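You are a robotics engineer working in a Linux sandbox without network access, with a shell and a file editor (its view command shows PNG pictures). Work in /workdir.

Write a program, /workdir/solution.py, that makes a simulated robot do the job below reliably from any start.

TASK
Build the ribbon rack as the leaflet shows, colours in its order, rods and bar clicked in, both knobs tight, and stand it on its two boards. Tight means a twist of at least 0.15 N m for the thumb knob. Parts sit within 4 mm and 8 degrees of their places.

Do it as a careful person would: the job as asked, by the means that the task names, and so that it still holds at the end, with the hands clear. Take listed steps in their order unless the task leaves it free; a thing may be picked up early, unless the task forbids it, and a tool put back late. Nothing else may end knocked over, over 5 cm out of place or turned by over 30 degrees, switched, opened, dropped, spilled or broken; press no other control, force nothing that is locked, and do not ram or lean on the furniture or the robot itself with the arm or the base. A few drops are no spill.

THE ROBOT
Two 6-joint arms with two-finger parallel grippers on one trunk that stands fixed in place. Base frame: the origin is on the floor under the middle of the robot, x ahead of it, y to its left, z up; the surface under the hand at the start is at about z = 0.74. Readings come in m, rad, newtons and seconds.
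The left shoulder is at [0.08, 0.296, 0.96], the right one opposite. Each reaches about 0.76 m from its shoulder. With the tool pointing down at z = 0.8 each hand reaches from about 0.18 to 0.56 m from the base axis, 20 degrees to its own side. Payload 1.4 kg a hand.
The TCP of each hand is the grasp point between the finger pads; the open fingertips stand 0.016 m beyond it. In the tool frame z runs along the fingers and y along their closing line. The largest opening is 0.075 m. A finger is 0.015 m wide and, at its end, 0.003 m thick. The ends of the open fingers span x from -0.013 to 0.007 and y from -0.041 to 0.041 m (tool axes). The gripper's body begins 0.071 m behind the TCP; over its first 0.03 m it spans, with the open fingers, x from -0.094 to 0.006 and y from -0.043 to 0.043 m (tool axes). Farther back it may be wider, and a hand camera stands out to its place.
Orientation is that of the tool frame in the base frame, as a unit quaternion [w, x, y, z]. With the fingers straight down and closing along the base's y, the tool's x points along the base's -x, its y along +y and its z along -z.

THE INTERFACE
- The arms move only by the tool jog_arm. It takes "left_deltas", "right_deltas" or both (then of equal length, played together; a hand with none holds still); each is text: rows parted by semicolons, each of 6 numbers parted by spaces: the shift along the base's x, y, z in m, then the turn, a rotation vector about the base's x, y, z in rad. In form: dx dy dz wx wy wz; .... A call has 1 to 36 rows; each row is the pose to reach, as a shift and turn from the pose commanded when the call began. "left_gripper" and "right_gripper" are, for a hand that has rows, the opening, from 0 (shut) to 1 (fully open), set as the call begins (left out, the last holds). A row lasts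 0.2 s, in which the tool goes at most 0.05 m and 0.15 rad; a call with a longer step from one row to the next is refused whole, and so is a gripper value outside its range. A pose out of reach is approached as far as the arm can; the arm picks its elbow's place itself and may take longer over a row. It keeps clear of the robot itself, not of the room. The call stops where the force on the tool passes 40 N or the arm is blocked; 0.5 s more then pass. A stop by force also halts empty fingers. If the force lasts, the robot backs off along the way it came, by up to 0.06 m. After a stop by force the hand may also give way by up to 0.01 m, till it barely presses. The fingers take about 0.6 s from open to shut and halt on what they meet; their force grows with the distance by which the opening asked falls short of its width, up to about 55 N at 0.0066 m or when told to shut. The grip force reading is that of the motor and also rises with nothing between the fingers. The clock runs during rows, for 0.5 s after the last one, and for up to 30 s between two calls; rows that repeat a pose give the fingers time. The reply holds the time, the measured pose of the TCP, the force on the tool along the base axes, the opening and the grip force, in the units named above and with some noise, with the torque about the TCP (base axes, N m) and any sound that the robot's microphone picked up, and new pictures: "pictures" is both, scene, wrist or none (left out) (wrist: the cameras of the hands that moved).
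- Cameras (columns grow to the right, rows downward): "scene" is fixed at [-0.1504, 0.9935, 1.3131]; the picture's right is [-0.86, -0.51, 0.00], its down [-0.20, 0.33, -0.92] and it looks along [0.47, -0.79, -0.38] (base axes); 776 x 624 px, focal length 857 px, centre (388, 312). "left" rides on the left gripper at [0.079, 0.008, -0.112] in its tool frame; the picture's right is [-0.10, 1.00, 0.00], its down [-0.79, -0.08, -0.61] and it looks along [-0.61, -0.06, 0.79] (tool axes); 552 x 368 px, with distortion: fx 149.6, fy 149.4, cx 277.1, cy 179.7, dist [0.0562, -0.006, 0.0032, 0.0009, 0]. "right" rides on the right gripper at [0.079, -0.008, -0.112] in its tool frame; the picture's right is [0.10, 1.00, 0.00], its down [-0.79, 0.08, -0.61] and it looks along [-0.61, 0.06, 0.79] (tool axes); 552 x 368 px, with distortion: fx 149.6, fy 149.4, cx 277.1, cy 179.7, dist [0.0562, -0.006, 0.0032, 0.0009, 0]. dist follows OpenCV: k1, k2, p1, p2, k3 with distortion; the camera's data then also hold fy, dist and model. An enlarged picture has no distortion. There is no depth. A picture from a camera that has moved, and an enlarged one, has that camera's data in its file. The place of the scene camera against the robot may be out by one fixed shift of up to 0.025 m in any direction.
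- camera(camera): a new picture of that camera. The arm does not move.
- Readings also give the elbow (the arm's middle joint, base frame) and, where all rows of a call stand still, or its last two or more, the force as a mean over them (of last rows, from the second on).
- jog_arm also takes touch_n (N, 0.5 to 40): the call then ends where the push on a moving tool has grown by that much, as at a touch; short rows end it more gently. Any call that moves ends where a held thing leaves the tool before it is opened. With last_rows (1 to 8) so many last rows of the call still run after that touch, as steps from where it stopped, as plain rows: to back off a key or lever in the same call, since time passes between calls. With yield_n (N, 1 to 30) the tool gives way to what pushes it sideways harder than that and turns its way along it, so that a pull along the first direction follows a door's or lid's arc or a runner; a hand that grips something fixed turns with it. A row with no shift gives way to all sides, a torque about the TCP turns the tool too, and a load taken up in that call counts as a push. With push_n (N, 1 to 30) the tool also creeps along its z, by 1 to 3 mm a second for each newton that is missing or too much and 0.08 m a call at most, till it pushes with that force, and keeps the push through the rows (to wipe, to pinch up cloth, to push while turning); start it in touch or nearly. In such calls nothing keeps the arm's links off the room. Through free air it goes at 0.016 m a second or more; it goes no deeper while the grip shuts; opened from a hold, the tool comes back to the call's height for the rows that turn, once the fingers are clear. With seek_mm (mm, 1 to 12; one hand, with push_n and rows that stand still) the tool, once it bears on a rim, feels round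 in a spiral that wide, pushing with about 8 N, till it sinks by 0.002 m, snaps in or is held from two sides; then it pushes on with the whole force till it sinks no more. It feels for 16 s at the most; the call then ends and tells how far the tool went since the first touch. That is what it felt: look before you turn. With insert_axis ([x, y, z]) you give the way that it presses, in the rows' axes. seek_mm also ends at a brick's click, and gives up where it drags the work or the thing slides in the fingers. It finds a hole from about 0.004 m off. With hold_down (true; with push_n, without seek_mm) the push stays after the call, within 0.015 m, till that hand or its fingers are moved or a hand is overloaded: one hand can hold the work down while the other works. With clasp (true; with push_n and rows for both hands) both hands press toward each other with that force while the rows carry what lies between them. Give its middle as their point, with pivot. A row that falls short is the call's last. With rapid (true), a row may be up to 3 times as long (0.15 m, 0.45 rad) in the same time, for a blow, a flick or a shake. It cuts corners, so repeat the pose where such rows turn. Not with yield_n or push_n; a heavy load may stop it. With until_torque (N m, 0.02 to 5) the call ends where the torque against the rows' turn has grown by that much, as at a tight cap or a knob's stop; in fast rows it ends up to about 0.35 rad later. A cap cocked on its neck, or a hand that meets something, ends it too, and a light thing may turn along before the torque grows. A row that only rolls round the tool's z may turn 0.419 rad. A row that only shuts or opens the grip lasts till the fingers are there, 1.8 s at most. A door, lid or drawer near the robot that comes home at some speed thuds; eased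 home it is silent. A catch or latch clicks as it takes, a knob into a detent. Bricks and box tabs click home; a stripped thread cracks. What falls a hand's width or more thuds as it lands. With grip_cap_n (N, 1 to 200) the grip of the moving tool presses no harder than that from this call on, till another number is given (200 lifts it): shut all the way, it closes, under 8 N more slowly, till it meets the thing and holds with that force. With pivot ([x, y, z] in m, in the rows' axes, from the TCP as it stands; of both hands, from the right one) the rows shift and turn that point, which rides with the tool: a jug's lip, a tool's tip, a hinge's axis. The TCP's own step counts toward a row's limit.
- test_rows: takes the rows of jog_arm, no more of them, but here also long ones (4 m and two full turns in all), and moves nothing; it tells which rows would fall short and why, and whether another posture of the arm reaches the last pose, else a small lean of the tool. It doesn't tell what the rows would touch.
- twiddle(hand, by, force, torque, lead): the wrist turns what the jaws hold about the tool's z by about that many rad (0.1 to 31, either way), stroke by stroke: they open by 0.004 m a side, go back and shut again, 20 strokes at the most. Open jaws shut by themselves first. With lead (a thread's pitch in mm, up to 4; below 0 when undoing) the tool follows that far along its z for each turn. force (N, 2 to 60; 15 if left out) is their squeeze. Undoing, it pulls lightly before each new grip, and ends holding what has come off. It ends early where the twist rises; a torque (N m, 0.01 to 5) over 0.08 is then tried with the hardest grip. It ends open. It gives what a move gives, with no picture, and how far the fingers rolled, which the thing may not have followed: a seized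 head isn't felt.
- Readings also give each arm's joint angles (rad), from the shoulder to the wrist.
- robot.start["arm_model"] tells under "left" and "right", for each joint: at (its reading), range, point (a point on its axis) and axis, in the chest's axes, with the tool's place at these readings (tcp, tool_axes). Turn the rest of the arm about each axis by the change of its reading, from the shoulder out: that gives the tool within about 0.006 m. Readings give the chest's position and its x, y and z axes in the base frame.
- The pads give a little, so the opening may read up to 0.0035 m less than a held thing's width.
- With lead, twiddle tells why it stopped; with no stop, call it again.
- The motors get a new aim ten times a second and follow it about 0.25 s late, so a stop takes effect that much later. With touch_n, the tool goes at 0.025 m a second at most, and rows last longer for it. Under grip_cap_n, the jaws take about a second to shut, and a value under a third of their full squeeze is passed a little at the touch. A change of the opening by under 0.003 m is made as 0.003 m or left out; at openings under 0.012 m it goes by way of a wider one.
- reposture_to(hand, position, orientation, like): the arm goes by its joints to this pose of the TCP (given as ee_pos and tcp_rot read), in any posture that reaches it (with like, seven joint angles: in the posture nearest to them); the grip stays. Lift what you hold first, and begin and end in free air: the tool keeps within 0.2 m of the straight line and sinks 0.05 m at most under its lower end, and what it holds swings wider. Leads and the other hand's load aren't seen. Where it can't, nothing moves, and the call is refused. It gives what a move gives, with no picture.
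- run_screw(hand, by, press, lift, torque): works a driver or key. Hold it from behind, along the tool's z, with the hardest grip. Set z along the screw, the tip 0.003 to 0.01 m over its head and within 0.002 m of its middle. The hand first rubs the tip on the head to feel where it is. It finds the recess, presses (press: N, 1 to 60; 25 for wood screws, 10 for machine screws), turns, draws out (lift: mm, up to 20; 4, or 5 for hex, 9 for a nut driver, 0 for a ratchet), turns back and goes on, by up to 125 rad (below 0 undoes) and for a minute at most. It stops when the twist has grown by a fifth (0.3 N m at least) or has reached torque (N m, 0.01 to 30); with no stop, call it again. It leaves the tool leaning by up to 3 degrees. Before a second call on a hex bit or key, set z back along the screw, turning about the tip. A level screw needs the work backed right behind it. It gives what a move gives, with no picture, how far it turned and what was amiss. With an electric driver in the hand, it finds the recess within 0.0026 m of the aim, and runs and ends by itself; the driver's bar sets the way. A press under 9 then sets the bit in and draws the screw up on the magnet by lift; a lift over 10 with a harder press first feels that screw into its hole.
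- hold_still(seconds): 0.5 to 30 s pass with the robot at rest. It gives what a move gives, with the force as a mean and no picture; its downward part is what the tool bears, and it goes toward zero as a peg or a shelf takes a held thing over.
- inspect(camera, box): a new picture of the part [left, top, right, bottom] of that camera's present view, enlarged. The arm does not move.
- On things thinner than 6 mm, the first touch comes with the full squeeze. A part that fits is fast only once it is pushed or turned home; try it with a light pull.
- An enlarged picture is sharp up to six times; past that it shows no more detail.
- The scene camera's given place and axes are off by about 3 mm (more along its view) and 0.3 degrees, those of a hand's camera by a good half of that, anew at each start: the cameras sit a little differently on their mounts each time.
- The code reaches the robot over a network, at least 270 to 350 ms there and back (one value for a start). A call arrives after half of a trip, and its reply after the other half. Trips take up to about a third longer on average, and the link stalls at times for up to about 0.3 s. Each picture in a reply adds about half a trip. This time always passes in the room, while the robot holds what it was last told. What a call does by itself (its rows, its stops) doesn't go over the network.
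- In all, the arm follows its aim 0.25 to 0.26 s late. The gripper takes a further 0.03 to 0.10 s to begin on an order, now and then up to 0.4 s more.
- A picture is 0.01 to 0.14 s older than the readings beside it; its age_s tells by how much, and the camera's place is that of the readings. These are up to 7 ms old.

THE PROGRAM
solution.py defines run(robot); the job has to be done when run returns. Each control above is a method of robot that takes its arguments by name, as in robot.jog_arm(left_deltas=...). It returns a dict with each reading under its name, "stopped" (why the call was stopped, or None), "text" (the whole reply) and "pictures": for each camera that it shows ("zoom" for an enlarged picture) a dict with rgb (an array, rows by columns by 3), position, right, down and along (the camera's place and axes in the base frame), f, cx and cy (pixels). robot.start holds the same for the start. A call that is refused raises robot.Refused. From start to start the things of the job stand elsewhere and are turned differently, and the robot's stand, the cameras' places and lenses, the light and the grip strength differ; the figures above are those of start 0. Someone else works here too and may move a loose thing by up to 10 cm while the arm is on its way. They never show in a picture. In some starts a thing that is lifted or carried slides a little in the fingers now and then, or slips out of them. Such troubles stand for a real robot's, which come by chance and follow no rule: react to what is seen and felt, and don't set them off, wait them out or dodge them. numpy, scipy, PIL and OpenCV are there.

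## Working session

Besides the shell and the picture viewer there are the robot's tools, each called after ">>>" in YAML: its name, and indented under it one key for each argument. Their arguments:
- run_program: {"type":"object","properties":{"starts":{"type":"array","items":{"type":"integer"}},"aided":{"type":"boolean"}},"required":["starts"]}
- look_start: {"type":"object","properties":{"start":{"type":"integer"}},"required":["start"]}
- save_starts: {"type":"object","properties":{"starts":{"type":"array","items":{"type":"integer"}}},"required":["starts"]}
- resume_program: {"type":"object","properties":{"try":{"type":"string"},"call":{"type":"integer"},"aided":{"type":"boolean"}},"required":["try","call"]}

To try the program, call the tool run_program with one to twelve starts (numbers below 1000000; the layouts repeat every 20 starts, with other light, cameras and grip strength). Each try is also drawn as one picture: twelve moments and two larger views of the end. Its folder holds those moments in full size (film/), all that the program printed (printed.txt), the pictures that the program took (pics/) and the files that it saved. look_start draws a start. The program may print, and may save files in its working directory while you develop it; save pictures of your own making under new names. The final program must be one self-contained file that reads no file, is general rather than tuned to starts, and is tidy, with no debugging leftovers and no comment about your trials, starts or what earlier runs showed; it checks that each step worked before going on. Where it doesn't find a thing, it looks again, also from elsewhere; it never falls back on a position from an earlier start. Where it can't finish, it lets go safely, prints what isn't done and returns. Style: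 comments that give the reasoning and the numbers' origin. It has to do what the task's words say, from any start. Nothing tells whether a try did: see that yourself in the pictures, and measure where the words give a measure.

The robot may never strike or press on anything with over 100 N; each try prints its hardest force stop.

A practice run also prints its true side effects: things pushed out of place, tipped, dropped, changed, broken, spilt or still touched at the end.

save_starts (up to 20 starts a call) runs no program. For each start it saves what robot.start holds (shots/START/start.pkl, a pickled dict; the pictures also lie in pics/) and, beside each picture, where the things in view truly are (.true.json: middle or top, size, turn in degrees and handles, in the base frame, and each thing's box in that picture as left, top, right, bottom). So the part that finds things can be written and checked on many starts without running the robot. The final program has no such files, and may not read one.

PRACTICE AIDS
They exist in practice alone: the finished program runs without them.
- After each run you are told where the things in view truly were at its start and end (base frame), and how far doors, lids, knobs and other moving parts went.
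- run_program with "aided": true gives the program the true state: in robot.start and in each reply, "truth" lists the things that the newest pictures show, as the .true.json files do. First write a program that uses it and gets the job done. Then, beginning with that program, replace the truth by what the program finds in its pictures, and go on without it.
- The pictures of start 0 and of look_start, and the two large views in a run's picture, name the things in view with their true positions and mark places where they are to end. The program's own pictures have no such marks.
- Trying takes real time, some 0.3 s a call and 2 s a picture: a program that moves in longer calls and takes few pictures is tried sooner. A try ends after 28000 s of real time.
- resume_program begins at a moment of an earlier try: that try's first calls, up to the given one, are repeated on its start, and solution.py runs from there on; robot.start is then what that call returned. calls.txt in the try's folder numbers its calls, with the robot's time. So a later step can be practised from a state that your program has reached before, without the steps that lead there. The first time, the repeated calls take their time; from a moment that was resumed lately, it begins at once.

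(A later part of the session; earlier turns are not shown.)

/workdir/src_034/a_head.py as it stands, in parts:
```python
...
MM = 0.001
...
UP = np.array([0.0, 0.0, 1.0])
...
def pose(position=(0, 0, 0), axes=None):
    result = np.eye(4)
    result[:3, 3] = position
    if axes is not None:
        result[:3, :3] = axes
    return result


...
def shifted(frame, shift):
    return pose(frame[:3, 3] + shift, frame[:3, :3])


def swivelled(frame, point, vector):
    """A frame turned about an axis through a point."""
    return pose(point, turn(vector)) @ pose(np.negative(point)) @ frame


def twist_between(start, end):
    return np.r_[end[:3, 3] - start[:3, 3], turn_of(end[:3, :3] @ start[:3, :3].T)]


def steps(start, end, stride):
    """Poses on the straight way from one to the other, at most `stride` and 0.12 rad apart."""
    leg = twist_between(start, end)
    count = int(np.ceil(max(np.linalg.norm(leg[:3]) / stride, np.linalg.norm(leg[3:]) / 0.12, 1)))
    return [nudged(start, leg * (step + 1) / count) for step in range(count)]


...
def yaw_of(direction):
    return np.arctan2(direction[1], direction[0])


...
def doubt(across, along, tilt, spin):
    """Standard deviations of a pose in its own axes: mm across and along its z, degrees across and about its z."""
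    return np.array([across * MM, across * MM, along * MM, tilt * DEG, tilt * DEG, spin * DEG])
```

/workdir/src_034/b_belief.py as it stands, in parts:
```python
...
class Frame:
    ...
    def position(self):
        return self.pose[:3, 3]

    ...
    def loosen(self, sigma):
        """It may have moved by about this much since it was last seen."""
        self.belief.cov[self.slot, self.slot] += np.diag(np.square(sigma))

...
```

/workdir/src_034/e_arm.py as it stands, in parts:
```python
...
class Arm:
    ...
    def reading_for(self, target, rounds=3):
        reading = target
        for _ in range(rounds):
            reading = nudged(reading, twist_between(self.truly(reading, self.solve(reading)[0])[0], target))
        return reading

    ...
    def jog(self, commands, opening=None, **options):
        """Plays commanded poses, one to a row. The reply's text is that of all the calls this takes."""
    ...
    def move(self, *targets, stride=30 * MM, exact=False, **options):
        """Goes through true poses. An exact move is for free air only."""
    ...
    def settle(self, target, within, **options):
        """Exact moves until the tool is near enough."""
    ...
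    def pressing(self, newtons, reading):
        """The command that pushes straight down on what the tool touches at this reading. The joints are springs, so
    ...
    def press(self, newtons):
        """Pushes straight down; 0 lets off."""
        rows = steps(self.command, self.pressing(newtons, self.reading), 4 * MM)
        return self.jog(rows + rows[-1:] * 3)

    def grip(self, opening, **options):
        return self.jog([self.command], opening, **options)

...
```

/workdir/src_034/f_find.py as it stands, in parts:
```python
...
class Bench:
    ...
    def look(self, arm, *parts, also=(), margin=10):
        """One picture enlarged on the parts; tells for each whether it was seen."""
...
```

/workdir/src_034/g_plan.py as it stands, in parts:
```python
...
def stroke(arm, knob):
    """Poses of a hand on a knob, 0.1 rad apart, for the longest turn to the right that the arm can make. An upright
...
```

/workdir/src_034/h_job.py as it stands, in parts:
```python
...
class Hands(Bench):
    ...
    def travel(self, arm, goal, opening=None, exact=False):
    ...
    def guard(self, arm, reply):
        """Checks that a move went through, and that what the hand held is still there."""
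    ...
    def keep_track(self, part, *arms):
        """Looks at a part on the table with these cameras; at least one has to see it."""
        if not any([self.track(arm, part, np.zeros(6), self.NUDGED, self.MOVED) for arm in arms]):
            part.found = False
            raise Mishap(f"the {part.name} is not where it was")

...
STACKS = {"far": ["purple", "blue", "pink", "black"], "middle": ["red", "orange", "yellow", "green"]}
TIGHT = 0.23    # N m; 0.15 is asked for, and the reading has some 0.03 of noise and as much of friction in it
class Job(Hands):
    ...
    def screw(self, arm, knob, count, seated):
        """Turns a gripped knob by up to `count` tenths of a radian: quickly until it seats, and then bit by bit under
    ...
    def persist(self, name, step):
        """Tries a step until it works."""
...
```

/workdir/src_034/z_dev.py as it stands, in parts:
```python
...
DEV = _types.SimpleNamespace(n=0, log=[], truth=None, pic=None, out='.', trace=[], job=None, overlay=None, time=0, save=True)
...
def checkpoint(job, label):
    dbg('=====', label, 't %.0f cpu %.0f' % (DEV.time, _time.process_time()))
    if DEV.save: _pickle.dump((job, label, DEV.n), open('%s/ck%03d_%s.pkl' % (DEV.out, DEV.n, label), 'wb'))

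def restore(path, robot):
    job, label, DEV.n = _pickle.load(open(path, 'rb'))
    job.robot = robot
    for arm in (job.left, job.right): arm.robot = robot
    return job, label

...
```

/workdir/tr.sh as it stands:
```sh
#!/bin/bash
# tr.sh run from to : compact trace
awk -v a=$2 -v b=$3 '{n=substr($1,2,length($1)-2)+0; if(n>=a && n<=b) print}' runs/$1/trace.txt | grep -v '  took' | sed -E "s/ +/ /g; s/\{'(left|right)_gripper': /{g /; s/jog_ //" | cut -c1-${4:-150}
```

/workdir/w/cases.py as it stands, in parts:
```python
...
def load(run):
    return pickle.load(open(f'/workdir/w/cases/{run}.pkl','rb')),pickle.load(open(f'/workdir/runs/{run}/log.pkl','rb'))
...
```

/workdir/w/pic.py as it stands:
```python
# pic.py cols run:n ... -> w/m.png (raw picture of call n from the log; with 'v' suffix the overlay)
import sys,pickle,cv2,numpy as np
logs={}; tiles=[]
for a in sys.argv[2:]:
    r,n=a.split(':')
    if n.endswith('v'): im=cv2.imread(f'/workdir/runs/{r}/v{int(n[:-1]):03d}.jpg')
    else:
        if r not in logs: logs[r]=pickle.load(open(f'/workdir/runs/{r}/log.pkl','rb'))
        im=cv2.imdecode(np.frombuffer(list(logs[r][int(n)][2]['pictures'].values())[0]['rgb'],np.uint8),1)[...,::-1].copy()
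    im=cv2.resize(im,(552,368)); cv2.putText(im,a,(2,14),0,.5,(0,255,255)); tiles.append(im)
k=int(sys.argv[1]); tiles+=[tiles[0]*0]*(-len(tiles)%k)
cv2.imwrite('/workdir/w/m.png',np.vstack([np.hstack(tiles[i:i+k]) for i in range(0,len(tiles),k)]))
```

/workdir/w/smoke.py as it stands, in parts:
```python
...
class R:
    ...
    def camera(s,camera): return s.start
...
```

```bash
cd /workdir && cat runs/034_start75/printed.txt; wc -l runs/034_start75/calls.txt; ls runs/034_start75; sed -n 480,500p runs/034_start75/calls.txt | cut -c1-260; for r in runs/02[3-9]* runs/03*; do if [ -f $r/trace.txt ]; then echo $r; grep "twist\|=====.*knob\|tight," $r/trace.txt | sed -E 's/.*twist \[ *[-0-9.]+ +[-0-9.]+ +([-0-9.]+) *\].*/\1/; s/.*=====.*onto_the_(.*)_rod.*/\n  \1:/; s/.*tight, gap (-?[0-9]+\...).*/gap \1/' | tr '\n' ' '; echo; fi; done
```

```text
While putting on the closing board: the closing board is not where it was.
While screwing a knob onto the far rod: the teal board is not where it was.
While screwing a knob onto the far rod: the knob is not down and tight.
While screwing a knob onto the far rod: the knob is not down and tight.
While screwing a knob onto the far rod: the knob is not down and tight.
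While screwing a knob onto the far rod: the knob is not down and tight.
While screwing a knob onto the far rod: the knob is not down and tight.
While screwing a knob onto the middle rod: the teal board is not in the fingers.
The rack is built and stands on its boards.
795 runs/034_start75/calls.txt
calls.txt
film
film.png
pics
printed.txt
solution.py
480 1208.1 s jog_arm
481 1209.9 s jog_arm
482 1211.5 s jog_arm
483 1213.1 s jog_arm
484 1214.7 s jog_arm
485 1216.4 s jog_arm
486 1218.0 s jog_arm
487 1219.6 s jog_arm
488 1221.2 s jog_arm
489 1222.8 s jog_arm
490 1224.5 s jog_arm
491 1226.1 s jog_arm
492 1227.8 s jog_arm
493 1229.4 s jog_arm
494 1231.0 s jog_arm
495 1232.6 s jog_arm
496 1238.6 s jog_arm
497 1239.8 s jog_arm
498 1241.8 s jog_arm
499 1242.1 s inspect
500 1242.8 s inspect
runs/023_start18
[383] ===== putting_a_knob_on_the_far_rod t 910 cpu 39 [408] ===== tightening_the_far_knob t 964 cpu 42 0.13 0.11     twist = self.twist(arm, knob, len(hands) - 1, seated=twist > 0.1)   File "solution.py", line 1617, in twist 
runs/023_start2
[383] ===== putting_a_knob_on_the_far_rod t 916 cpu 37 [413] ===== tightening_the_far_knob t 988 cpu 40 0.11 0.07 0.12 0.15 0.21 0.21 0.27 0.3 gap -0.00 [493] ===== putting_a_knob_on_the_middle_rod t 1239 cpu 43 [518] ===== tightening_the_middle_knob t 1293 cpu 46 0.05 0.1 0.12 0.15 0.2 0.22 0.3 0.35 gap -0.02 
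runs/023_start5

runs/023_start9
[399] ===== putting_a_knob_on_the_far_rod t 937 cpu 39 [428] ===== tightening_the_far_knob t 1000 cpu 41 0.11 0.13 0.13 -0.06 0.09 0.18 0.19 0.19 0.21 0.25 0.28 gap -0.08 [523] ===== putting_a_knob_on_the_middle_rod t 1315 cpu 45 [548] ===== tightening_the_middle_knob t 1368 cpu 48 -0.01 0.02 0.08 0.1 0.14 0.19 0.2 0.17 0.36 0.32 gap 0.25 
runs/024_start1

runs/024_start18
[372] ===== putting_a_knob_on_the_far_rod t 904 cpu 43 [402] ===== tightening_the_far_knob t 976 cpu 46 0.08 0.12 0.2 0.2 0.19 0.24 0.26 gap 0.91 [488] ===== putting_a_knob_on_the_middle_rod t 1255 cpu 50 [515] ===== tightening_the_middle_knob t 1317 cpu 54 0.07 0.1 0.21 0.18 0.2 0.21 0.32 0.35 gap -0.02 
runs/024_start3
[421] ===== putting_a_knob_on_the_far_rod t 1003 cpu 50 [446] ===== tightening_the_far_knob t 1055 cpu 53 0. 0.11 0.11 0.18 0.17 0.18 0.23 0.29 gap 0.07 [539] ===== putting_a_knob_on_the_middle_rod t 1345 cpu 57 [580] ===== tightening_the_middle_knob t 1432 cpu 63 0.08 0.04 -0.01 0.1 0.14 0.16 0.24 0.26 gap -0.24 
runs/024_start5
[393] ===== putting_a_knob_on_the_far_rod t 948 cpu 48 [418] ===== tightening_the_far_knob t 1000 cpu 51 0.05 0.06 0. 0.09 0.13 0.13 0.17 0.17 0.22 0.25 0.23 gap 0.33 [508] ===== putting_a_knob_on_the_middle_rod t 1275 cpu 55 [535] ===== tightening_the_middle_knob t 1335 cpu 59 0.06 0.14 0.17 0.23 0.27 gap 0.12 
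runs/024_start7
[388] ===== putting_a_knob_on_the_far_rod t 937 cpu 44 [419] ===== tightening_the_far_knob t 1010 cpu 47 0.1 0.16 0.17 0.37 0.27 gap 0.41 [505] ===== putting_a_knob_on_the_middle_rod t 1288 cpu 51 [530] ===== tightening_the_middle_knob t 1343 cpu 55 0.08 0.14 0.11 0.22 0.14 0.23 0.25 gap 0.24 
runs/024_start8

runs/025_start1

runs/025_start10

runs/025_start11

runs/025_start12

runs/025_start13

runs/025_start8

runs/026_start15

runs/026_start17

runs/026_start19

runs/027_start26

runs/027_start35

runs/027_start37

runs/028_start30
[629] ===== putting_a_knob_on_the_far_rod t 1780 cpu 414 [673] ===== tightening_the_far_knob t 1890 cpu 427 0.08 0.14 0.2 0.13 0.15 0.23 0.24 gap 2.15 0.2 0.27 0.27 gap 3.33 0.13 0.27 0.29 gap 2.25 0.25 0.29 gap 1.83 0.29 0.3 gap 1.77 0.14 0.36 0.29 gap 1.62 0.16 0.06 0.23 0.34 gap 1.56 0.3 0.28 gap 1.86 [878] ===== putting_a_knob_on_the_middle_rod t 2449 cpu 441 [920] ===== tightening_the_middle_knob t 2622 cpu 519 
runs/028_start32
[643] ===== putting_a_knob_on_the_far_rod t 1902 cpu 384 [683] ===== tightening_the_far_knob t 2000 cpu 398 0.14 0.23 0.28 -0.02 0.26 0.43 gap 2.05 0.25 0.34 gap 2.10 0.28 0.4 gap 1.13 [819] ===== putting_a_knob_on_the_middle_rod t 2398 cpu 410 [861] ===== tightening_the_middle_knob t 2510 cpu 426 0.14 0.16 0.17 0.49 0.51 gap 0.06 
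runs/028_start36
[756] ===== putting_a_knob_on_the_far_rod t 2088 cpu 469 [805] ===== tightening_the_far_knob t 2252 cpu 528 
runs/029_start3

runs/030_start30

runs/031_start30
   far: 0.1 0.08 0.19 0.22 0.25 0.28 gap -0.17    middle: 0.09 0.11 0.12 0.14 0.21 0.21 0.27 0.31 gap -0.11 
runs/032_start30

runs/033_start41
   far: 0.05 0.06 0.08 0.1 0.16 0.16 0.25 0.26 gap 0.58    middle: 0.15 0.16 0.21 0.23 0.32 gap 0.16 
runs/033_start46
   far: 0.08 0.16 0.16 0.16 0.19 0.18 0.27 0.21 0.37 0.17 0.32 0.2 0.21 0.28 0.4 0.19 0.23 0.12 0.15 0.29 0.31 gap 1.04    middle: 0.06 0.13 0.14 0.19 0.26 0.29 gap 0.21 
runs/033_start48
   far: 0.09 0.14 0.13 0.18 0.2 0.31 0.36 gap 0.35    middle: 0.06 0.12 0.11 0.17 0.2 0.25 0.25 gap 0.34 
runs/033_start50
   far: 0.15 0.19 0.26 0.24 gap 0.18    middle: 0.08 0.13 0.15 0.15 0.16 0.23 0.26 gap 0.13 
runs/033_start51
   far: 0.05 0.05 0.1 0.13 0.16 0.18 0.17 0.24 0.29 gap 0.36    middle: 0.04 0.06 0.04 0.09 0.15 0.19 0.27 0.26 gap 0.29 
runs/033_start52
   far: 0.13 0.13 0.17 0.26 0.22 0.28 0.35 gap 0.12    middle: 0.09 0.15 0.16 0.22 0.2 0.27 0.3 gap 0.32 
runs/033_start53
   far: 0.19 0.17 0.2 0.22 0.22 0.24 0.34 gap -0.27    middle: 0.12 0.14 0.16 0.17 0.24 0.21 0.24 0.29 gap -0.01 
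runs/033_start54
   far: 0.11 0.14 0.09 -0.01 0.11 0.16 0.21 0.24 0.25 gap 0.15    middle: 0.06 0.1 0.12 0.14 0. 0.06 0.15 0.2 0.19 0.23 0.32 gap 0.27 
runs/033_start56
   far: 0.14 0.14 0.22 0.24 0.25 gap -0.27    middle: 0.12 0.1 -0.03 0.1 0.14 0.18 0.19 0.17 0.24 0.26 gap 0.37 
runs/033_start59
   far: 0.09 0.17 0.22 0.25 0.29 gap 0.34    middle: 0.04 0.14 0.11 0.14 0. 0.1 0.21 0.22 0.24 0.25 gap -0.03 
runs/035_start75
   far: 0.16 0.15 0.2 0.23 0.25 gap -0.07    middle: 0.05 0.12 0.2 0.29 0.3 gap -0.08 
```

```bash
cd /workdir && python w/pic.py 3 035_start75:347 035_start75:348v 035_start75:351v 035_start75:353 035_start75:359v 035_start75:363 035_start75:364v 035_start75:368v 035_start75:371v; ./tr.sh 035_start75 343 372 | grep -v "match" | head -60
```

```text
[343] ~ l 7r [-0.5 0.1 24.8] 0.2° -> [432.2 229.9 789.7] F [ 0. 0. -1.] w 50.3 t802 
[345] ~ l 30r [-123.8 -249.8 121. ] 29.1° -> [287.2 26.9 905.6] F [-1. 0. -1.] w 0.0 t807 stopped in row 14 (left hand): the held thing left the tool;
[345] MISHAP the green roll is not in the fingers
[345] find green roll
[346] ~ r 22r [-17.9 75.4 83. ] 91.6° {g 1.0} -> [ 310.9 -214. 993.9] F [ 0. -0. 1.] w 74.7 t812 
[348] choose green roll 5.32 right [312. 61. 760.] yaw 90 pitch 18
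[349] ~ l 24r [ 0. 425. 69.9] 43.1° {g 1.0} -> [287.6 450.8 974.6] F [-1. 0. -0.] w 75.1 t825 
[350] ~ r 34r [ 7.6 293.5 -182.5] 90.2° {g 0.907} -> [319.1 80.8 813. ] F [ 0. -1. 0.] w 68.1 t833 
[352] ~ r 15r [ -2.3 0.5 -40.7] 0.4° {'touch_n': 6} -> [315.9 79.6 771.4] F [0. 0. 0.] w 68.1 t839 
[355] MISHAP the green roll is not where it was
[355] find green roll
[356] ~ r 30r [ -29.1 -523.3 201.2] 90.5° {g 1.0} -> [ 288.3 -442.2 974.2] F [0. 0. 0.] w 74.7 t848 
[357] ~ l 23r [ 105.2 -410.9 19.9] 6.4° {g 1.0} -> [392. 41.4 995.6] F [ 0. 0. -1.] w 75.1 t854 
[359] choose green roll 4.98 right [311. 60. 760.] yaw 90 pitch 18
[360] ~ l 23r [-105.1 410.9 -20. ] 6.4° {g 1.0} -> [285.9 450.8 975.4] F [ 0. -0. -1.] w 75.1 t868 
[361] ~ r 36r [ 29.8 522.2 -161.8] 90.5° {g 0.907} -> [317.7 79. 810.1] F [-0. 1. 0.] w 68.1 t877 
[362] ~ r 2r [0. 0. 0.] 0.0° {g 0.907} -> [317.3 79.3 810.1] F [ 1. -0. 0.] w 68.1 t879 
[365] MISHAP the green roll is not where it was
[365] find green roll
[366] ~ r 24r [ 73.4 -118.8 186. ] 89.9° {g 1.0} -> [390.4 -38.8 999.8] F [-1. 0. 0.] w 74.7 t886 
[368] choose green roll 6.31 left [397. 63. 761.] yaw 15 pitch -8
[369] ~ r 23r [-103.3 -403.6 -23.8] 4.7° {g 1.0} -> [ 286.1 -442.6 972.4] F [ 0. 0. -0.] w 74.7 t899 
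[370] ~ l 34r [ 117. -396.5 -185.9] 23.5° {g 0.907} -> [405.5 54.6 791.3] F [-0. -0. -0.] w 68.1 t907 
[372] ~ l 14r [-3.5 0.5 -0.6] 0.5° -> [400.5 55.9 787.7] F [ 0. -1. -0.] w 68.1 t911 
```

View /workdir/w/m.png

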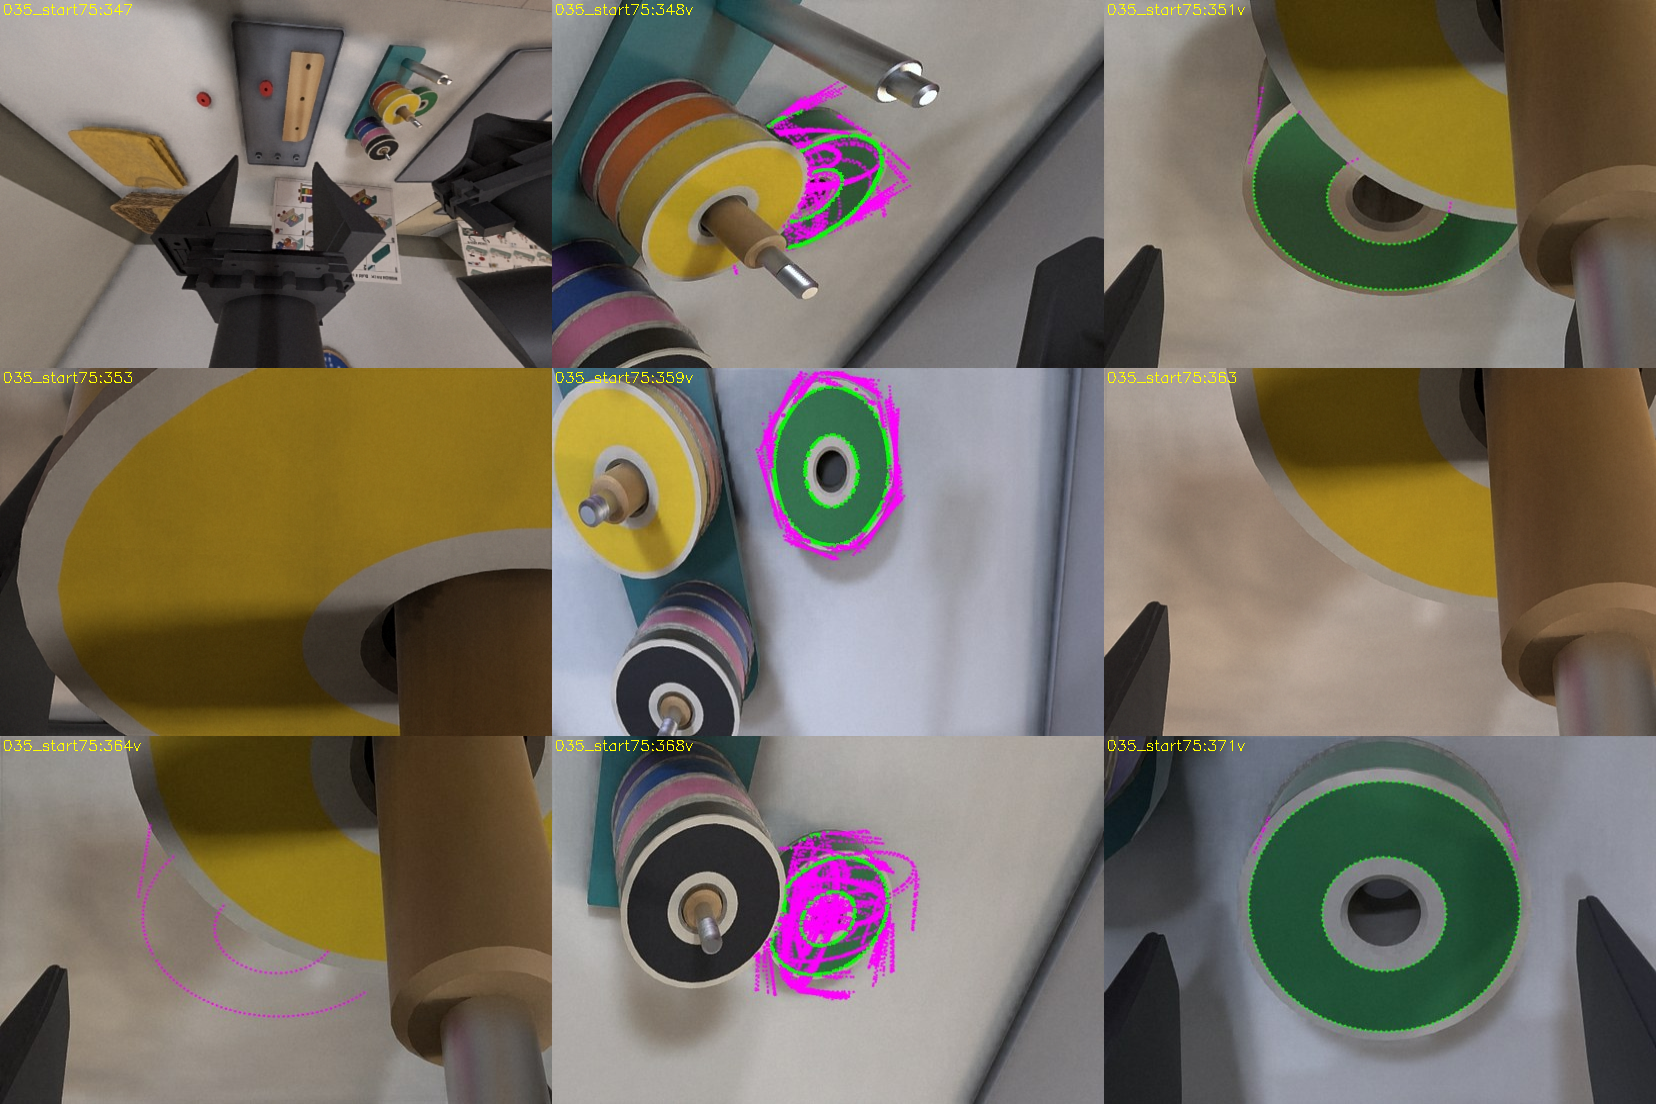

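```bash
cd /workdir && awk '$1>=455 && $1<=640 {printf "%s:%s%s ", $1, (p?sprintf("%.1f",$2-p):"-"), substr($4,1,1)} {p=$2}' runs/034_start75/calls.txt; echo; cat w/x_resume.py
```

```text
455:8.0j 456:0.4i 457:0.6i 458:3.9j 459:1.7j 460:3.2j 461:8.1j 462:3.2j 463:1.3j 464:8.0j 465:0.3i 466:0.7i 467:3.8j 468:1.2j 469:3.2j 470:10.2j 471:3.2j 472:1.2j 473:8.0j 474:0.3i 475:0.6i 476:3.9j 477:1.7j 478:3.2j 479:7.0j 480:5.8j 481:1.8j 482:1.6j 483:1.6j 484:1.6j 485:1.7j 486:1.6j 487:1.6j 488:1.6j 489:1.6j 490:1.7j 491:1.6j 492:1.7j 493:1.6j 494:1.6j 495:1.6j 496:6.0j 497:1.2j 498:2.0j 499:0.3i 500:0.7i 501:0.6i 502:6.1j 503:5.3j 504:0.3c 505:0.7i 506:0.7i 507:5.0j 508:8.1j 509:1.6j 510:0.3i 511:0.7i 512:3.8j 513:3.6j 514:1.3j 515:3.2j 516:1.3j 517:6.8j 518:1.8j 519:1.7j 520:6.0j 521:1.2j 522:2.0j 523:0.3i 524:0.6i 525:0.6i 526:5.6j 527:0.3i 528:0.6i 529:3.8j 530:3.6j 531:1.2j 532:3.4j 533:1.2j 534:6.9j 535:1.6j 536:1.6j 537:1.6j 538:1.6j 539:1.6j 540:6.0j 541:1.2j 542:1.9j 543:0.3i 544:0.7i 545:5.6j 546:0.3i 547:0.5i 548:3.9j 549:3.6j 550:3.7j 551:1.2j 552:3.4j 553:1.3j 554:6.8j 555:1.7j 556:1.6j 557:1.6j 558:6.2j 559:1.2j 560:2.0j 561:0.3i 562:0.6i 563:0.6i 564:5.7j 565:0.3i 566:0.6i 567:3.9j 568:3.6j 569:1.2j 570:3.2j 571:1.3j 572:7.0j 573:1.6j 574:1.6j 575:6.6j 576:1.2j 577:1.8j 578:0.3i 579:0.7i 580:7.4j 581:7.9j 582:0.3i 583:0.6i 584:3.9j 585:3.6j 586:1.2j 587:3.4j 588:1.6j 589:6.8j 590:1.7j 591:1.7j 592:6.2j 593:1.2j 594:2.0j 595:0.3i 596:0.7i 597:0.7i 598:0.7i 599:5.6j 600:0.3i 601:0.6i 602:3.9j 603:3.6j 604:3.6j 605:1.2j 606:3.2j 607:1.4j 608:6.8j 609:1.8j 610:1.6j 611:1.6j 612:1.6j 613:1.7j 614:6.0j 615:1.2j 616:1.8j 617:0.3i 618:0.7i 619:0.8i 620:0.7i 621:8.9j 622:1.2j 623:0.3i 624:3.9j 625:3.6j 626:3.6j 627:5.0j 628:0.3i 629:2.0j 630:2.3j 631:0.4i 632:2.5j 633:4.1j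 634:0.3c 635:0.7i 636:14.2j 637:0.4i 638:3.8j 639:4.6j 640:0.4i 
def run(robot):
    path, until = (open('/workdir/w/resume.txt').read().split() + [None])[:2]
    job, label = restore('/workdir/runs/' + path, robot)
    go = False
    for name, step in job.steps():
        tag = name.replace(" ", "_")
        go = go or tag == label
        if go:
            checkpoint(job, tag)
            if until and until in tag: return
            job.persist(name, step)
    checkpoint(job, "end")
```

```bash
cd /workdir && cat > solution.py <<'E'
import numpy as np
def run(robot):
    r = robot.start
    side = max(("left", "right"), key=lambda s: r[s + "_wrist_force"][2])
    print(side, r[side + "_wrist_force"], r[side + "_torque"], r[side + "_ee_pos"], r[side + "_tcp_rot"])
    for _ in range(11):
        r = robot.jog_arm(**{side + "_deltas": ";".join(["0 0 0 0 0 -0.1"] * 4)})
        print(r[side + "_wrist_force"], r[side + "_torque"], r["stopped"])
E
```

```text
(no output)
```

>>> resume_program:
  try: "034_start75"
  call: 483
  aided: true

```text
start 75: the program ran to its end; ended at 1231 s after 11 calls; force stops 0; side effects: rack knob0 is still touched; picture: runs/036_start75/film.png
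truly, at the start (base frame, m): rack end board middle [0.404, -0.039, 0.747], turned 79.0 degrees; closing board middle [0.348, -0.168, 0.751], turned -88.0 degrees; ribbon roll middle [0.356, 0.222, 0.753], turned -83.0 degrees; ribbon roll middle [0.508, 0.326, 0.755], turned -83.0 degrees; ribbon roll middle [0.264, 0.296, 0.756], turned -83.0 degrees; ribbon roll middle [0.437, 0.233, 0.757], turned -83.0 degrees; ribbon roll middle [0.345, 0.306, 0.757], turned -83.0 degrees; ribbon roll middle [0.274, 0.212, 0.756], turned -83.0 degrees; ribbon roll middle [0.427, 0.316, 0.755], turned -83.0 degrees; ribbon roll middle [0.518, 0.243, 0.753], turned -83.0 degrees; reel rod middle [0.495, -0.199, 0.81], turned -88.0 degrees; thumb knob middle [0.321, -0.24, 0.751], turned -129.0 degrees; reel rod middle [0.497, -0.254, 0.81], turned -88.0 degrees; thumb knob middle [0.358, -0.369, 0.747], turned 111.0 degrees; guide bar middle [0.493, -0.144, 0.804], turned -88.0 degrees; rod tray middle [0.383, -0.204, 0.749], turned -88.0 degrees
truly, at the end (base frame, m): rack end board middle [0.337, 0.016, 0.747], turned -111.0 degrees; closing board middle [0.338, 0.016, 0.853], turned -111.0 degrees; ribbon roll middle [0.323, 0.024, 0.763], turned -134.0 degrees; ribbon roll middle [0.323, 0.024, 0.783], turned -149.0 degrees; ribbon roll middle [0.323, 0.024, 0.806], turned -59.0 degrees; ribbon roll middle [0.323, 0.024, 0.831], turned -136.0 degrees; ribbon roll middle [0.384, 0.001, 0.767], turned -146.0 degrees; ribbon roll middle [0.385, 0.001, 0.792], turned -59.0 degrees; ribbon roll middle [0.385, 0.0, 0.815], turned -149.0 degrees; ribbon roll middle [0.385, 0.0, 0.835], turned -149.0 degrees; reel rod middle [0.385, 0.001, 0.806], turned -33.0 degrees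; thumb knob middle [0.385, 0.001, 0.867], turned -137.0 degrees; reel rod middle [0.323, 0.024, 0.807], turned -64.0 degrees; thumb knob middle [0.358, -0.369, 0.747], turned 111.0 degrees; guide bar middle [0.275, 0.043, 0.8], turned -40.0 degrees; reel tray middle [0.391, 0.269, 0.745], turned -83.0 degrees
right [-2.3, -0.6, 28.0] [0.01, -0.13, 0.16] [0.3743, 0.0041, 0.8825] [0.023, -0.288, 0.957, 0.014]
[-1.8, -0.3, 28.3] [-0.03, -0.16, 0.15] None
[-2.1, -0.5, 27.0] [-0.08, -0.21, 0.17] None
[-1.7, 0.0, 26.9] [-0.15, -0.11, 0.18] None
[-1.8, -0.2, 27.8] [-0.17, -0.19, 0.24] None
[-2.5, 0.6, 27.6] [-0.33, -0.18, 0.18] None
[-0.9, -1.1, 27.2] [-0.26, -0.18, 0.22] None
[-0.8, -0.8, 27.0] [-0.42, -0.08, 0.08] None
[-0.6, 0.0, 27.3] [-0.5, -0.05, 0.09] None
[-0.6, -2.0, 27.9] [-0.52, -0.11, 0.14] None
[-1.9, -2.2, 26.3] [-0.47, -0.12, 0.23] None
[-2.1, -2.2, 26.3] [-0.48, -0.1, 0.23] None
```

```bash
cd /workdir && ./tr.sh 035_start75 512 536 200 | grep -v match; for r in runs/033*; do echo $r; awk '/stroke/{s=$0; n=0; buf=""} / ~ /{ if (match($0,/-> \[[^]]*\] F \[[^]]*\]/)) {x=substr($0,RSTART+4,RLENGTH-5); gsub(/[][F]/,"",x); split(x,a," "); buf=buf sprintf(" %s/%d",a[3],a[6])}} /tight, gap/{print "  " buf}' $r/trace.txt; done
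```

```text
[512] ~ r 14r [ 1. -0. -0.2] 0.2° -> [383.2 5.5 890. ] F [-0. -0. -0.] w 45.5 t1288 
[513] ~ r 14r [0.1 0.3 1.4] 0.1° -> [383.7 6.3 893.4] F [-0. 1. 0.] w 45.5 t1291 
[514] ~ r 1r [0. 0. 0.] 0.0° {g 0.0} -> [383.4 6.5 893.4] F [-1. -1. 0.] w 24.8 t1292 
[514] stroke 37 gap 1.37174982234811
[515] ~ r 12r [-14.1 -5.9 -30.5] 5.3° -> [382.2 7.1 891.3] F [-2. -1. 8.] T [ 0.21 -0.25 0.03] w 24.8 t1296 
[516] ~ r 36r [ 9. -7.8 -4.3] 165.2° {'until_torque': 0.12} -> [381. 8.5 888.6] F [-0. -0. 8.] T [ 0.17 -0.24 0.05] w 24.8 t1304 
[517] ~ r 12r [ 2.6 16. 30.4] 5.2° -> [381.6 9.6 890.2] F [-0. -1. -0.] T [ 0.09 -0.2 0. ] w 24.8 t1307 
[518] ~ r 1r [0. 0. 0.] 0.0° {g 0.6} -> [381.9 9.9 890.3] F [-1. 0. 1.] w 44.8 t1308 
[519] ~ r 36r [ 2.2 -2.4 3.4] 166.2° -> [384. 5. 890.3] F [-0. 1. 0.] w 44.8 t1316 
[522] ~ r 14r [ 1.1 0.2 -0.3] 0.1° -> [384.3 6.6 892.3] F [ 1. -1. 0.] w 44.8 t1321 
[523] ~ r 1r [0. 0. 0.] 0.0° {g 0.0} -> [384.6 6.3 892.2] F [-0. 0. 0.] w 23.7 t1322 
[523] stroke 37 gap 0.9513450438876618
[524] ~ r 12r [-13.7 -6.2 -30.9] 5.3° -> [383.4 6.8 889.7] F [-1. 0. 10.] T [-0.13 0.08 -0.02] w 23.7 t1325 
[525] ~ r 36r [ 8.6 -7. -4.8] 165.2° {'until_torque': 0.12} -> [381.1 5.7 889.6] F [1. 1. 1.] w 23.7 t1330 stopped in row 14 (right hand): the torque grew by the amount asked; the commanded pose is no
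[526] ~ r 25r [-10.8 0.7 -87.1] 6.4° -> [379.9 7.9 883.2] F [-2. -2. 27.] w 23.7 t1336 
[527] ~ r 5r [ 2.5 -2.3 -2.6] 7.6° -> [379.3 6.6 881.7] F [-1. -0. 29.] T [0.07 0.13 0.16] w 23.7 t1338 
[527] twist [0.07 0.13 0.16] [-0.8 -0.2 28.6]
[528] ~ r 4r [ 2. -0.5 -0.2] 5.8° -> [379.3 6.8 881.7] F [-0. -1. 28.] T [0.12 0.14 0.15] w 23.7 t1339 
[528] twist [0.12 0.14 0.15] [-0.5 -1.1 28.4]
[529] ~ r 4r [ 1.8 -0.8 -0.2] 5.8° -> [379.2 6.4 881.4] F [-0. 0. 29.] T [0.06 0.16 0.2 ] w 23.7 t1341 
[529] twist [0.06 0.16 0.2 ] [-0.5 0.5 28.7]
[530] ~ r 4r [ 1.6 -1. -0.1] 5.8° -> [379.6 6.7 881.5] F [-2. -1. 29.] T [ 0.07 -0.02 0.23] w 23.7 t1343 
[530] twist [ 0.07 -0.02 0.23] [-2.5 -0.7 28.6]
[531] ~ r 4r [ 1.4 -1.3 -0.1] 5.8° -> [379.5 6. 881.1] F [-1. -1. 29.] T [0. 0.05 0.25] w 23.7 t1344 
[531] twist [0. 0.05 0.25] [-1. -0.7 28.7]
[532] ~ r 24r [-0.2 5.5 81.8] 5.4° -> [379.8 6.9 887.7] F [-2. -1. 2.] T [ 0.1 -0.14 0.02] w 23.7 t1350 
[533] ~ r 1r [0. 0. 0.] 0.0° {g 0.6} -> [379.4 6.4 882.9] F [-1. -0. 0.] w 44.8 t1351 
[534] ~ r 5r [ 0. -0.3 26.8] 0.4° -> [379.9 5.7 906.3] F [ 0. -0. -0.] w 44.8 t1353 
[536] tight, gap -0.07215908873492612
[536] ===== screwing_a_knob_onto_the_middle_rod t 1353 cpu 72
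[536] choose knob 6.21 right [ 310. -244. 763.] yaw 15 pitch -0
runs/033_start41
   882.4/9 885.5/1 879.8/27 878.8/29 878.9/29 879.2/29 879.3/29 879.2/28 879.8/29 880.1/28 879.5/28 885.5/1 881.8/1 902.8/0
   879.9/9 883.1/1 877.9/27 878./28 878.4/29 877.6/29 877.6/28 877.7/28 883./3 879.7/0 899./-1
runs/033_start46
   890.9/9 893.2/1 881.3/26 882.6/28 881.5/28 881.2/27 881.4/26 880.7/27 881./27 887.5/3 883.5/1 901.4/0
   890.2/9 888./0 882.8/29 882.7/28 882.8/28 882.2/27 881.6/29 881.4/28 881.6/29 886./2 884.8/1 903.9/0
runs/033_start48
   884.2/10 886./0 880.3/28 880./29 879.9/28 879.8/29 879.8/29 879.8/28 879.6/29 879.5/29 884.4/2 881.1/1 902./1
   884.1/10 885.3/0 880.7/28 880.7/29 880.5/28 880.2/29 880.3/28 880.3/28 880.2/29 879.6/29 883.8/2 882.9/0 902.2/1
runs/033_start50
   881.6/10 883.4/0 877.4/28 877.3/29 877./28 877.6/29 877.2/28 882.6/1 882.5/1 902.9/-1
   882.2/10 883.3/1 878.9/28 878.9/28 878.5/28 878.1/28 878.1/30 878./29 877.9/28 878.4/29 882.6/2 880.7/-1 900.4/1
runs/033_start51
   883.6/10 887.2/0 882.5/29 881.6/29 882.4/29 882.4/30 882.4/30 881.6/29 881.8/29 882.3/30 882./30 881./29 884.6/1 884.6/0 906.1/1
   884.1/11 888./-2 885.1/29 883.3/29 882.6/30 881.4/29 880.9/28 880.4/28 880.1/28 879.6/29 879.1/28 880.5/0 880.4/0 903.4/0
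runs/033_start52
   883./9 885.9/0 880.6/28 880.5/28 881./29 881./28 881.6/30 881.5/28 881.6/29 881.6/29 885.9/1 883.6/0 905.3/0
   882.3/10 885.6/0 881.5/29 881.1/30 881.1/29 880.8/30 880.8/29 880.7/29 881.2/30 881.3/29 884.7/1 883./0 903.2/0
runs/033_start53
   882.2/7 884.1/1 879./29 878.3/29 878.5/28 878.5/29 878.7/28 878.7/28 879./28 878.7/28 884.1/3 882.2/0 901.1/0
   883.5/9 885.6/0 880.7/30 879.8/28 881./28 880.6/29 880.6/29 880.6/30 880.1/28 880.9/28 881./29 885.5/1 881.1/0 902.3/0
runs/033_start54
   885.1/8 886.9/0 881.8/29 881.6/29 881.2/29 879.7/28 878.5/27 877.6/28 877.2/28 876.7/28 876.5/28 876.4/28 880.8/1 878.1/1 897.9/0
   883.5/10 884.9/-1 881.3/29 880.4/29 880.4/28 880.1/28 878.8/28 877.2/30 875.9/28 875.4/28 875.2/28 875./28 874.7/28 874.4/27 878./1 877.3/2 896.8/-1
runs/033_start56
   881.4/9 884.2/3 879.3/29 879./28 879./30 879.2/28 879.1/29 879.2/28 883.3/2 881.1/0 902.1/0
   881.3/9 884.5/0 880.3/29 880./28 880.1/28 878.6/27 878./28 877.3/28 877.4/28 877./28 876.6/27 876.6/27 876.3/28 879.9/2 879.1/1 901.7/0
runs/033_start59
   884.7/10 886.5/1 881.9/29 881.4/30 881.1/29 880.8/29 880.7/30 880./28 884.7/0 884.5/1 903.9/0
   885.6/10 887.1/0 883.3/28 882.8/29 882.9/29 882.5/28 881.9/29 880.6/28 879.7/29 879.5/29 878.7/28 878.2/28 878./28 881.1/1 880.7/1 900.6/0
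```

```bash
cd /workdir && python - <<'E'
import pickle,glob
for r in ['033_start41','033_start46','033_start48','033_start50','033_start51','033_start52','033_start53','033_start54','033_start56','033_start59','035_start75']:
    log=pickle.load(open(f'runs/{r}/log.pkl','rb'))
    g=[]
    for i,(n,kw,rep) in enumerate(log):
        if n=='jog_arm' and isinstance(rep,dict) and kw.get('until_torque'):
            s='left' if 'left_deltas' in kw else 'right'
            g.append((s[0],round(rep[s+'_gripper_force']),round(rep[s+'_gripper_width']*1e3,1),rep[s+'_torque'][2]))
    print(r,' '.join('%s%d/%.1f/%.2f'%x for x in g))
log=pickle.load(open('runs/035_start75/log.pkl','rb'))
print([l[2].get('truth') for l in log[520:523]][-2])
E
ls runs/033_start54/ck*; cat w/resume.txt
```

```text
033_start41 r60/24.6/0.01 r60/24.3/0.02 r60/24.3/0.01 r60/24.8/-0.01 r60/24.0/-0.02 r60/24.6/0.03 r60/24.6/0.01 r60/24.0/0.01 r60/24.0/0.01 r60/24.8/0.02 r60/24.0/0.06 r60/24.6/-0.03 r60/24.6/-0.01 r60/24.0/-0.01 r60/24.8/0.05 r60/24.0/-0.03
033_start46 r58/24.4/0.00 r58/24.4/0.00 r58/24.1/0.03 r58/24.8/-0.04 r58/24.1/0.03 r58/24.4/-0.01 r58/24.4/0.02 r58/24.1/-0.01 r57/24.8/-0.02 r58/24.1/0.01 r58/24.4/0.04 r58/24.4/0.01 r57/24.1/0.00 r58/24.8/0.00 r59/24.1/0.06 r58/24.4/0.01 r57/24.4/0.00
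033_start48 r56/23.8/0.07 r57/24.6/0.01 r56/24.6/0.05 r56/24.0/-0.02 r56/24.6/-0.03 r55/24.0/0.02 r56/24.6/0.03 r56/24.6/0.00 r56/24.3/0.02 r57/24.6/0.00 r56/24.0/0.02 r56/24.8/0.04 r55/24.0/0.01 r56/24.6/-0.03 r56/24.6/0.06 r56/24.0/0.00
033_start50 r59/24.0/0.01 r59/24.6/0.07 r59/24.0/0.06 r59/24.4/-0.02 r59/24.4/0.03 r59/23.8/0.00 r59/24.8/0.00 r59/24.0/0.03 r59/24.4/0.03 r58/24.4/0.02 r59/24.0/0.01 r59/24.6/0.03 r60/23.8/0.04 r59/24.6/0.03 r59/24.4/0.03 r59/23.8/-0.03
033_start51 r53/24.6/-0.02 r53/24.2/0.00 r53/24.6/-0.02 r53/24.6/0.04 r53/23.8/-0.01 r53/24.8/-0.03 r53/24.2/0.03 r53/24.2/0.00 r53/24.6/0.04 r53/23.8/-0.02 r53/24.8/0.04 r53/24.2/0.00 r53/24.5/-0.03 r53/24.6/0.02 r53/23.8/-0.01 r53/24.6/-0.01
033_start52 r57/24.8/0.02 r57/23.8/0.02 r57/24.8/0.04 r57/24.1/0.05 r58/24.5/-0.03 r57/24.8/0.06 r57/23.8/-0.02 r58/24.8/0.01 r57/24.5/0.02 r57/24.5/0.02 r58/24.5/-0.01 r57/24.8/0.04 r57/23.8/0.04 r57/24.8/-0.02 r57/24.1/0.01 r57/24.5/0.02
033_start53 r58/24.1/-0.02 r57/24.8/0.02 r57/24.1/0.03 r57/24.5/0.02 r57/24.5/0.03 r58/23.8/0.01 r56/24.8/0.00 r57/24.5/0.02 r57/24.1/0.02 r57/24.8/0.02 r57/24.1/0.08 r57/24.5/0.02 r57/24.5/0.04 r57/24.1/0.00 r57/24.8/0.01 r57/23.8/-0.01
033_start54 r56/24.2/0.07 r56/24.4/0.01 r56/24.6/0.05 r56/24.0/0.03 r56/24.6/-0.02 r56/24.2/0.01 r56/24.0/0.01 r56/24.6/0.00 r56/24.0/0.06 r56/24.6/0.01 r56/24.4/0.03 r56/23.8/0.03 r55/24.6/0.01 r56/24.2/0.04 r56/24.2/0.02 r56/24.9/-0.04
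033_start56 r54/24.8/-0.02 r53/24.1/0.01 r53/24.6/0.00 r54/24.6/0.04 r53/23.8/-0.02 r53/24.6/0.04 r53/24.5/0.02 r53/23.9/-0.04 r53/24.6/0.02 r53/23.9/-0.02 r53/24.8/-0.01 r53/23.9/-0.01 r53/24.6/0.00 r53/24.6/0.04 r53/23.9/0.05 r53/24.8/0.00
033_start59 r52/23.8/0.02 r52/24.6/0.02 r52/24.2/0.07 r52/24.3/0.00 r52/24.6/0.01 r52/23.8/0.08 r52/24.6/-0.02 r52/24.5/0.02 r52/24.6/0.05 r52/23.8/-0.02 r52/24.6/0.00 r52/24.2/0.03 r52/24.3/-0.03 r52/24.8/0.04 r52/23.8/0.03 r52/24.6/-0.03
035_start75 r59/24.4/0.02 r58/24.4/0.03 r59/24.1/0.00 r59/24.8/0.04 r59/24.1/0.05 r59/24.4/0.02 r60/24.8/0.05 r59/23.7/0.01 r60/24.1/0.05 r59/24.4/0.01 r59/24.4/0.02 r59/23.7/0.01 r59/24.8/0.01 r59/24.1/0.02 r59/24.4/0.03 r59/24.4/0.02
[{'name': 'rack end board', 'centre': [0.334, -0.009, 0.747], 'size': [0.058, 0.172, 0.014], 'yaw': -86.0, 'tilt': 0, 'foot_top_z': [0.74, 0.754]}, {'name': 'closing board', 'centre': [0.335, -0.008, 0.853], 'size': [0.058, 0.172, 0.014], 'yaw': -86.0, 'tilt': 0, 'foot_top_z': [0.846, 0.86]}, {'name': 'ribbon roll', 'centre': [0.318, -0.007, 0.763], 'size': [0.052, 0.052, 0.018], 'yaw': -112.0, 'tilt': 0, 'foot_top_z': [0.754, 0.772]}, {'name': 'ribbon roll', 'centre': [0.318, -0.007, 0.783], 'size': [0.052, 0.052, 0.022], 'yaw': -124.0, 'tilt': 0, 'foot_top_z': [0.772, 0.794]}, {'name': 'ribbon roll', 'centre': [0.318, -0.007, 0.806], 'size': [0.052, 0.052, 0.024], 'yaw': -34.0, 'tilt': 0, 'foot_top_z': [0.794, 0.818]}, {'name': 'ribbon roll', 'centre': [0.318, -0.007, 0.831], 'size': [0.052, 0.052, 0.026], 'yaw': 80.0, 'tilt': 0, 'foot_top_z': [0.818, 0.844]}, {'name': 'ribbon roll', 'centre': [0.384, -0.003, 0.767], 'size': [0.052, 0.052, 0.026], 'yaw': -124.0, 'tilt': 0, 'foot_top_z': [0.754, 0.78]}, {'name': 'ribbon roll', 'centre': [0.383, -0.003, 0.792], 'size':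 [0.052, 0.052, 0.024], 'yaw': -34.0, 'tilt': 0, 'foot_top_z': [0.78, 0.804]}, {'name': 'ribbon roll', 'centre': [0.383, -0.003, 0.815], 'size': [0.052, 0.052, 0.022], 'yaw': -125.0, 'tilt': 0, 'foot_top_z': [0.804, 0.826]}, {'name': 'ribbon roll', 'centre': [0.384, -0.003, 0.835], 'size': [0.052, 0.052, 0.018], 'yaw': -122.0, 'tilt': 0, 'foot_top_z': [0.826, 0.844]}, {'name': 'reel rod', 'centre': [0.384, -0.003, 0.807], 'size': [0.012, 0.012, 0.129], 'yaw': -9.0, 'tilt': 0, 'foot_top_z': [0.742, 0.871]}, {'name': 'thumb knob', 'centre': [0.321, -0.24, 0.751], 'size': [0.026, 0.025, 0.015], 'yaw': -129.0, 'tilt': 0, 'foot_top_z': [0.744, 0.759]}, {'name': 'reel rod', 'centre': [0.318, -0.007, 0.807], 'size': [0.012, 0.012, 0.129], 'yaw': -39.0, 'tilt': 0, 'foot_top_z': [0.742, 0.871]}, {'name': 'thumb knob', 'centre': [0.384, -0.003, 0.868], 'size': [0.026, 0.025, 0.015], 'yaw': -106.0, 'tilt': 0, 'foot_top_z': [0.86, 0.875]}, {'name': 'guide bar', 'centre': [0.266, -0.01, 0.8], 'size': [0.011, 0.011, 0.116], 'yaw': -10.0, 'tilt': 0, 'foot_top_z': [0.742, 0.858]}, {'name': 'reel tray', 'centre': [0.391, 0.269, 0.745], 'size': [0.18, 0.335, 0.011], 'yaw': -83.0, 'tilt': 0, 'foot_top_z': [0.74, 0.751]}]
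runs/033_start54/ck000_finding_the_parts.pkl
runs/033_start54/ck048_laying_the_teal_board.pkl
runs/033_start54/ck065_clicking_the_guide_bar_into_the_bar_hole.pkl
runs/033_start54/ck104_clicking_the_rod_into_the_middle_hole.pkl
runs/033_start54/ck138_clicking_the_rod_into_the_far_hole.pkl
runs/033_start54/ck165_putting_on_the_purple_roll.pkl
runs/033_start54/ck195_putting_on_the_red_roll.pkl
runs/033_start54/ck218_putting_on_the_blue_roll.pkl
runs/033_start54/ck247_putting_on_the_orange_roll.pkl
runs/033_start54/ck272_putting_on_the_pink_roll.pkl
runs/033_start54/ck295_putting_on_the_yellow_roll.pkl
runs/033_start54/ck320_putting_on_the_black_roll.pkl
runs/033_start54/ck351_putting_on_the_green_roll.pkl
runs/033_start54/ck375_putting_on_the_closing_board.pkl
runs/033_start54/ck402_screwing_a_knob_onto_the_far_rod.pkl
runs/033_start54/ck517_screwing_a_knob_onto_the_middle_rod.pkl
runs/033_start54/ck653_standing_the_rack_up.pkl
runs/033_start54/ck677_end.pkl
015_start14/ck174_putting_on_the_red_roll.pkl
```

```bash
cd /workdir && cat > w/x_tight.py <<'E'
def _truth(job, arm, knob, label):
    job.robot.camera(camera=arm.side)
    t = DEV.truth
    near = lambda name: min((x for x in t if x['name'] == name), key=lambda x: np.linalg.norm(np.array(x['centre'][:2]) - knob.position[:2]), default={'yaw': np.nan, 'centre': [0, 0, 0]})
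    k, b, r = near('thumb knob'), near('closing board'), near('reel rod')
    print(label, 'hand %.0f' % np.degrees(yaw_of(arm.pose[:3, 1])), 'knob', k['yaw'], 'lid', b['yaw'], 'rod', r['yaw'], 'rel %.0f' % ((k['yaw'] - b['yaw']) % 360), 'z %.1f' % (arm.reading[2, 3] * 1e3), 'T', arm.torque, 'F %.0f' % arm.force[2])

def _screw(self, arm, knob, count, seated, push=30, limit=TIGHT, most=99):
    arm.press(10)
    start, twists = arm.pose, [0, 0, 0]
    path = [arm.reading_for(swivelled(start, knob.position, -step / 10 * UP)) for step in range(count + 1)]
    if not seated:
        rows = [arm.pressing(10, reading) for reading in path[1:35]]
        if not arm.jog(rows + rows[-1:] * 2, until_torque=0.12)["stopped"]:
            return 0
    _truth(self, arm, knob, 'stopped')
    here = np.argmin([np.linalg.norm(twist_between(arm.reading, reading)[3:]) for reading in path])
    self.guard(arm, arm.press(push))
    _truth(self, arm, knob, 'pressed')
    for reading in path[here + 1:][:most]:
        rows = steps(arm.command, arm.pressing(push, reading), 30 * MM)
        self.guard(arm, arm.jog(rows + rows[-1:] * 3))
        twists.append(arm.torque[2])
        _truth(self, arm, knob, '   step')
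        if np.median(twists[-3:]) >= limit:
            break
    return np.median(twists[-3:])
Job.screw = _screw

def probe(self, knob, arm, push):
    hands = stroke(arm, knob)
    self.travel(arm, shifted(hands[0], 25 * MM * UP), 45 * MM, exact=True)
    self.keep_track(self.base, arm); self.look(arm, knob, margin=20)
    hands = stroke(arm, knob)
    arm.settle(hands[0], 1 * MM); arm.grip(0)
    print('PROBE', push)
    self.screw(arm, knob, 30, True, push, 9, 6)
    arm.press(0); arm.grip(45 * MM)
    self.base.loosen(doubt(5, 0, 0, 10))
    arm.move(shifted(arm.pose, 25 * MM * UP), stride=15 * MM)
    self.keep_track(self.base, arm)

def run(robot):
    job, label = restore('/workdir/runs/033_start54/ck402_screwing_a_knob_onto_the_far_rod.pkl', robot)
    list(job.steps())
    for knob, hole in zip(job.knobs, STACKS):
        print(hole)
        job.persist(hole, partial(job.fasten, knob, hole))
        checkpoint(job, 'tight_' + hole)
        probe(job, knob, job.right, 22)
E
cat build.py; python build.py dev w/x_tight.py
```

```text
import sys,glob,re
# usage: build.py final | dev [extra files...]
mode=sys.argv[1]; files=sorted(glob.glob('src/[a-h]_*.py'))
if mode=='dev': files+=sys.argv[2:]+['src/z_dev.py']
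s='\n\n'.join(open(f).read().rstrip('\n')+'\n' for f in files)
if mode=='final': s=''.join(l for l in s.splitlines(True) if not re.match(r'\s*(dbg|checkpoint)\(',l))
open('solution.py','w').write(s); compile(s,'solution.py','exec'); print(len(s.splitlines()),'lines')
2166 lines
```

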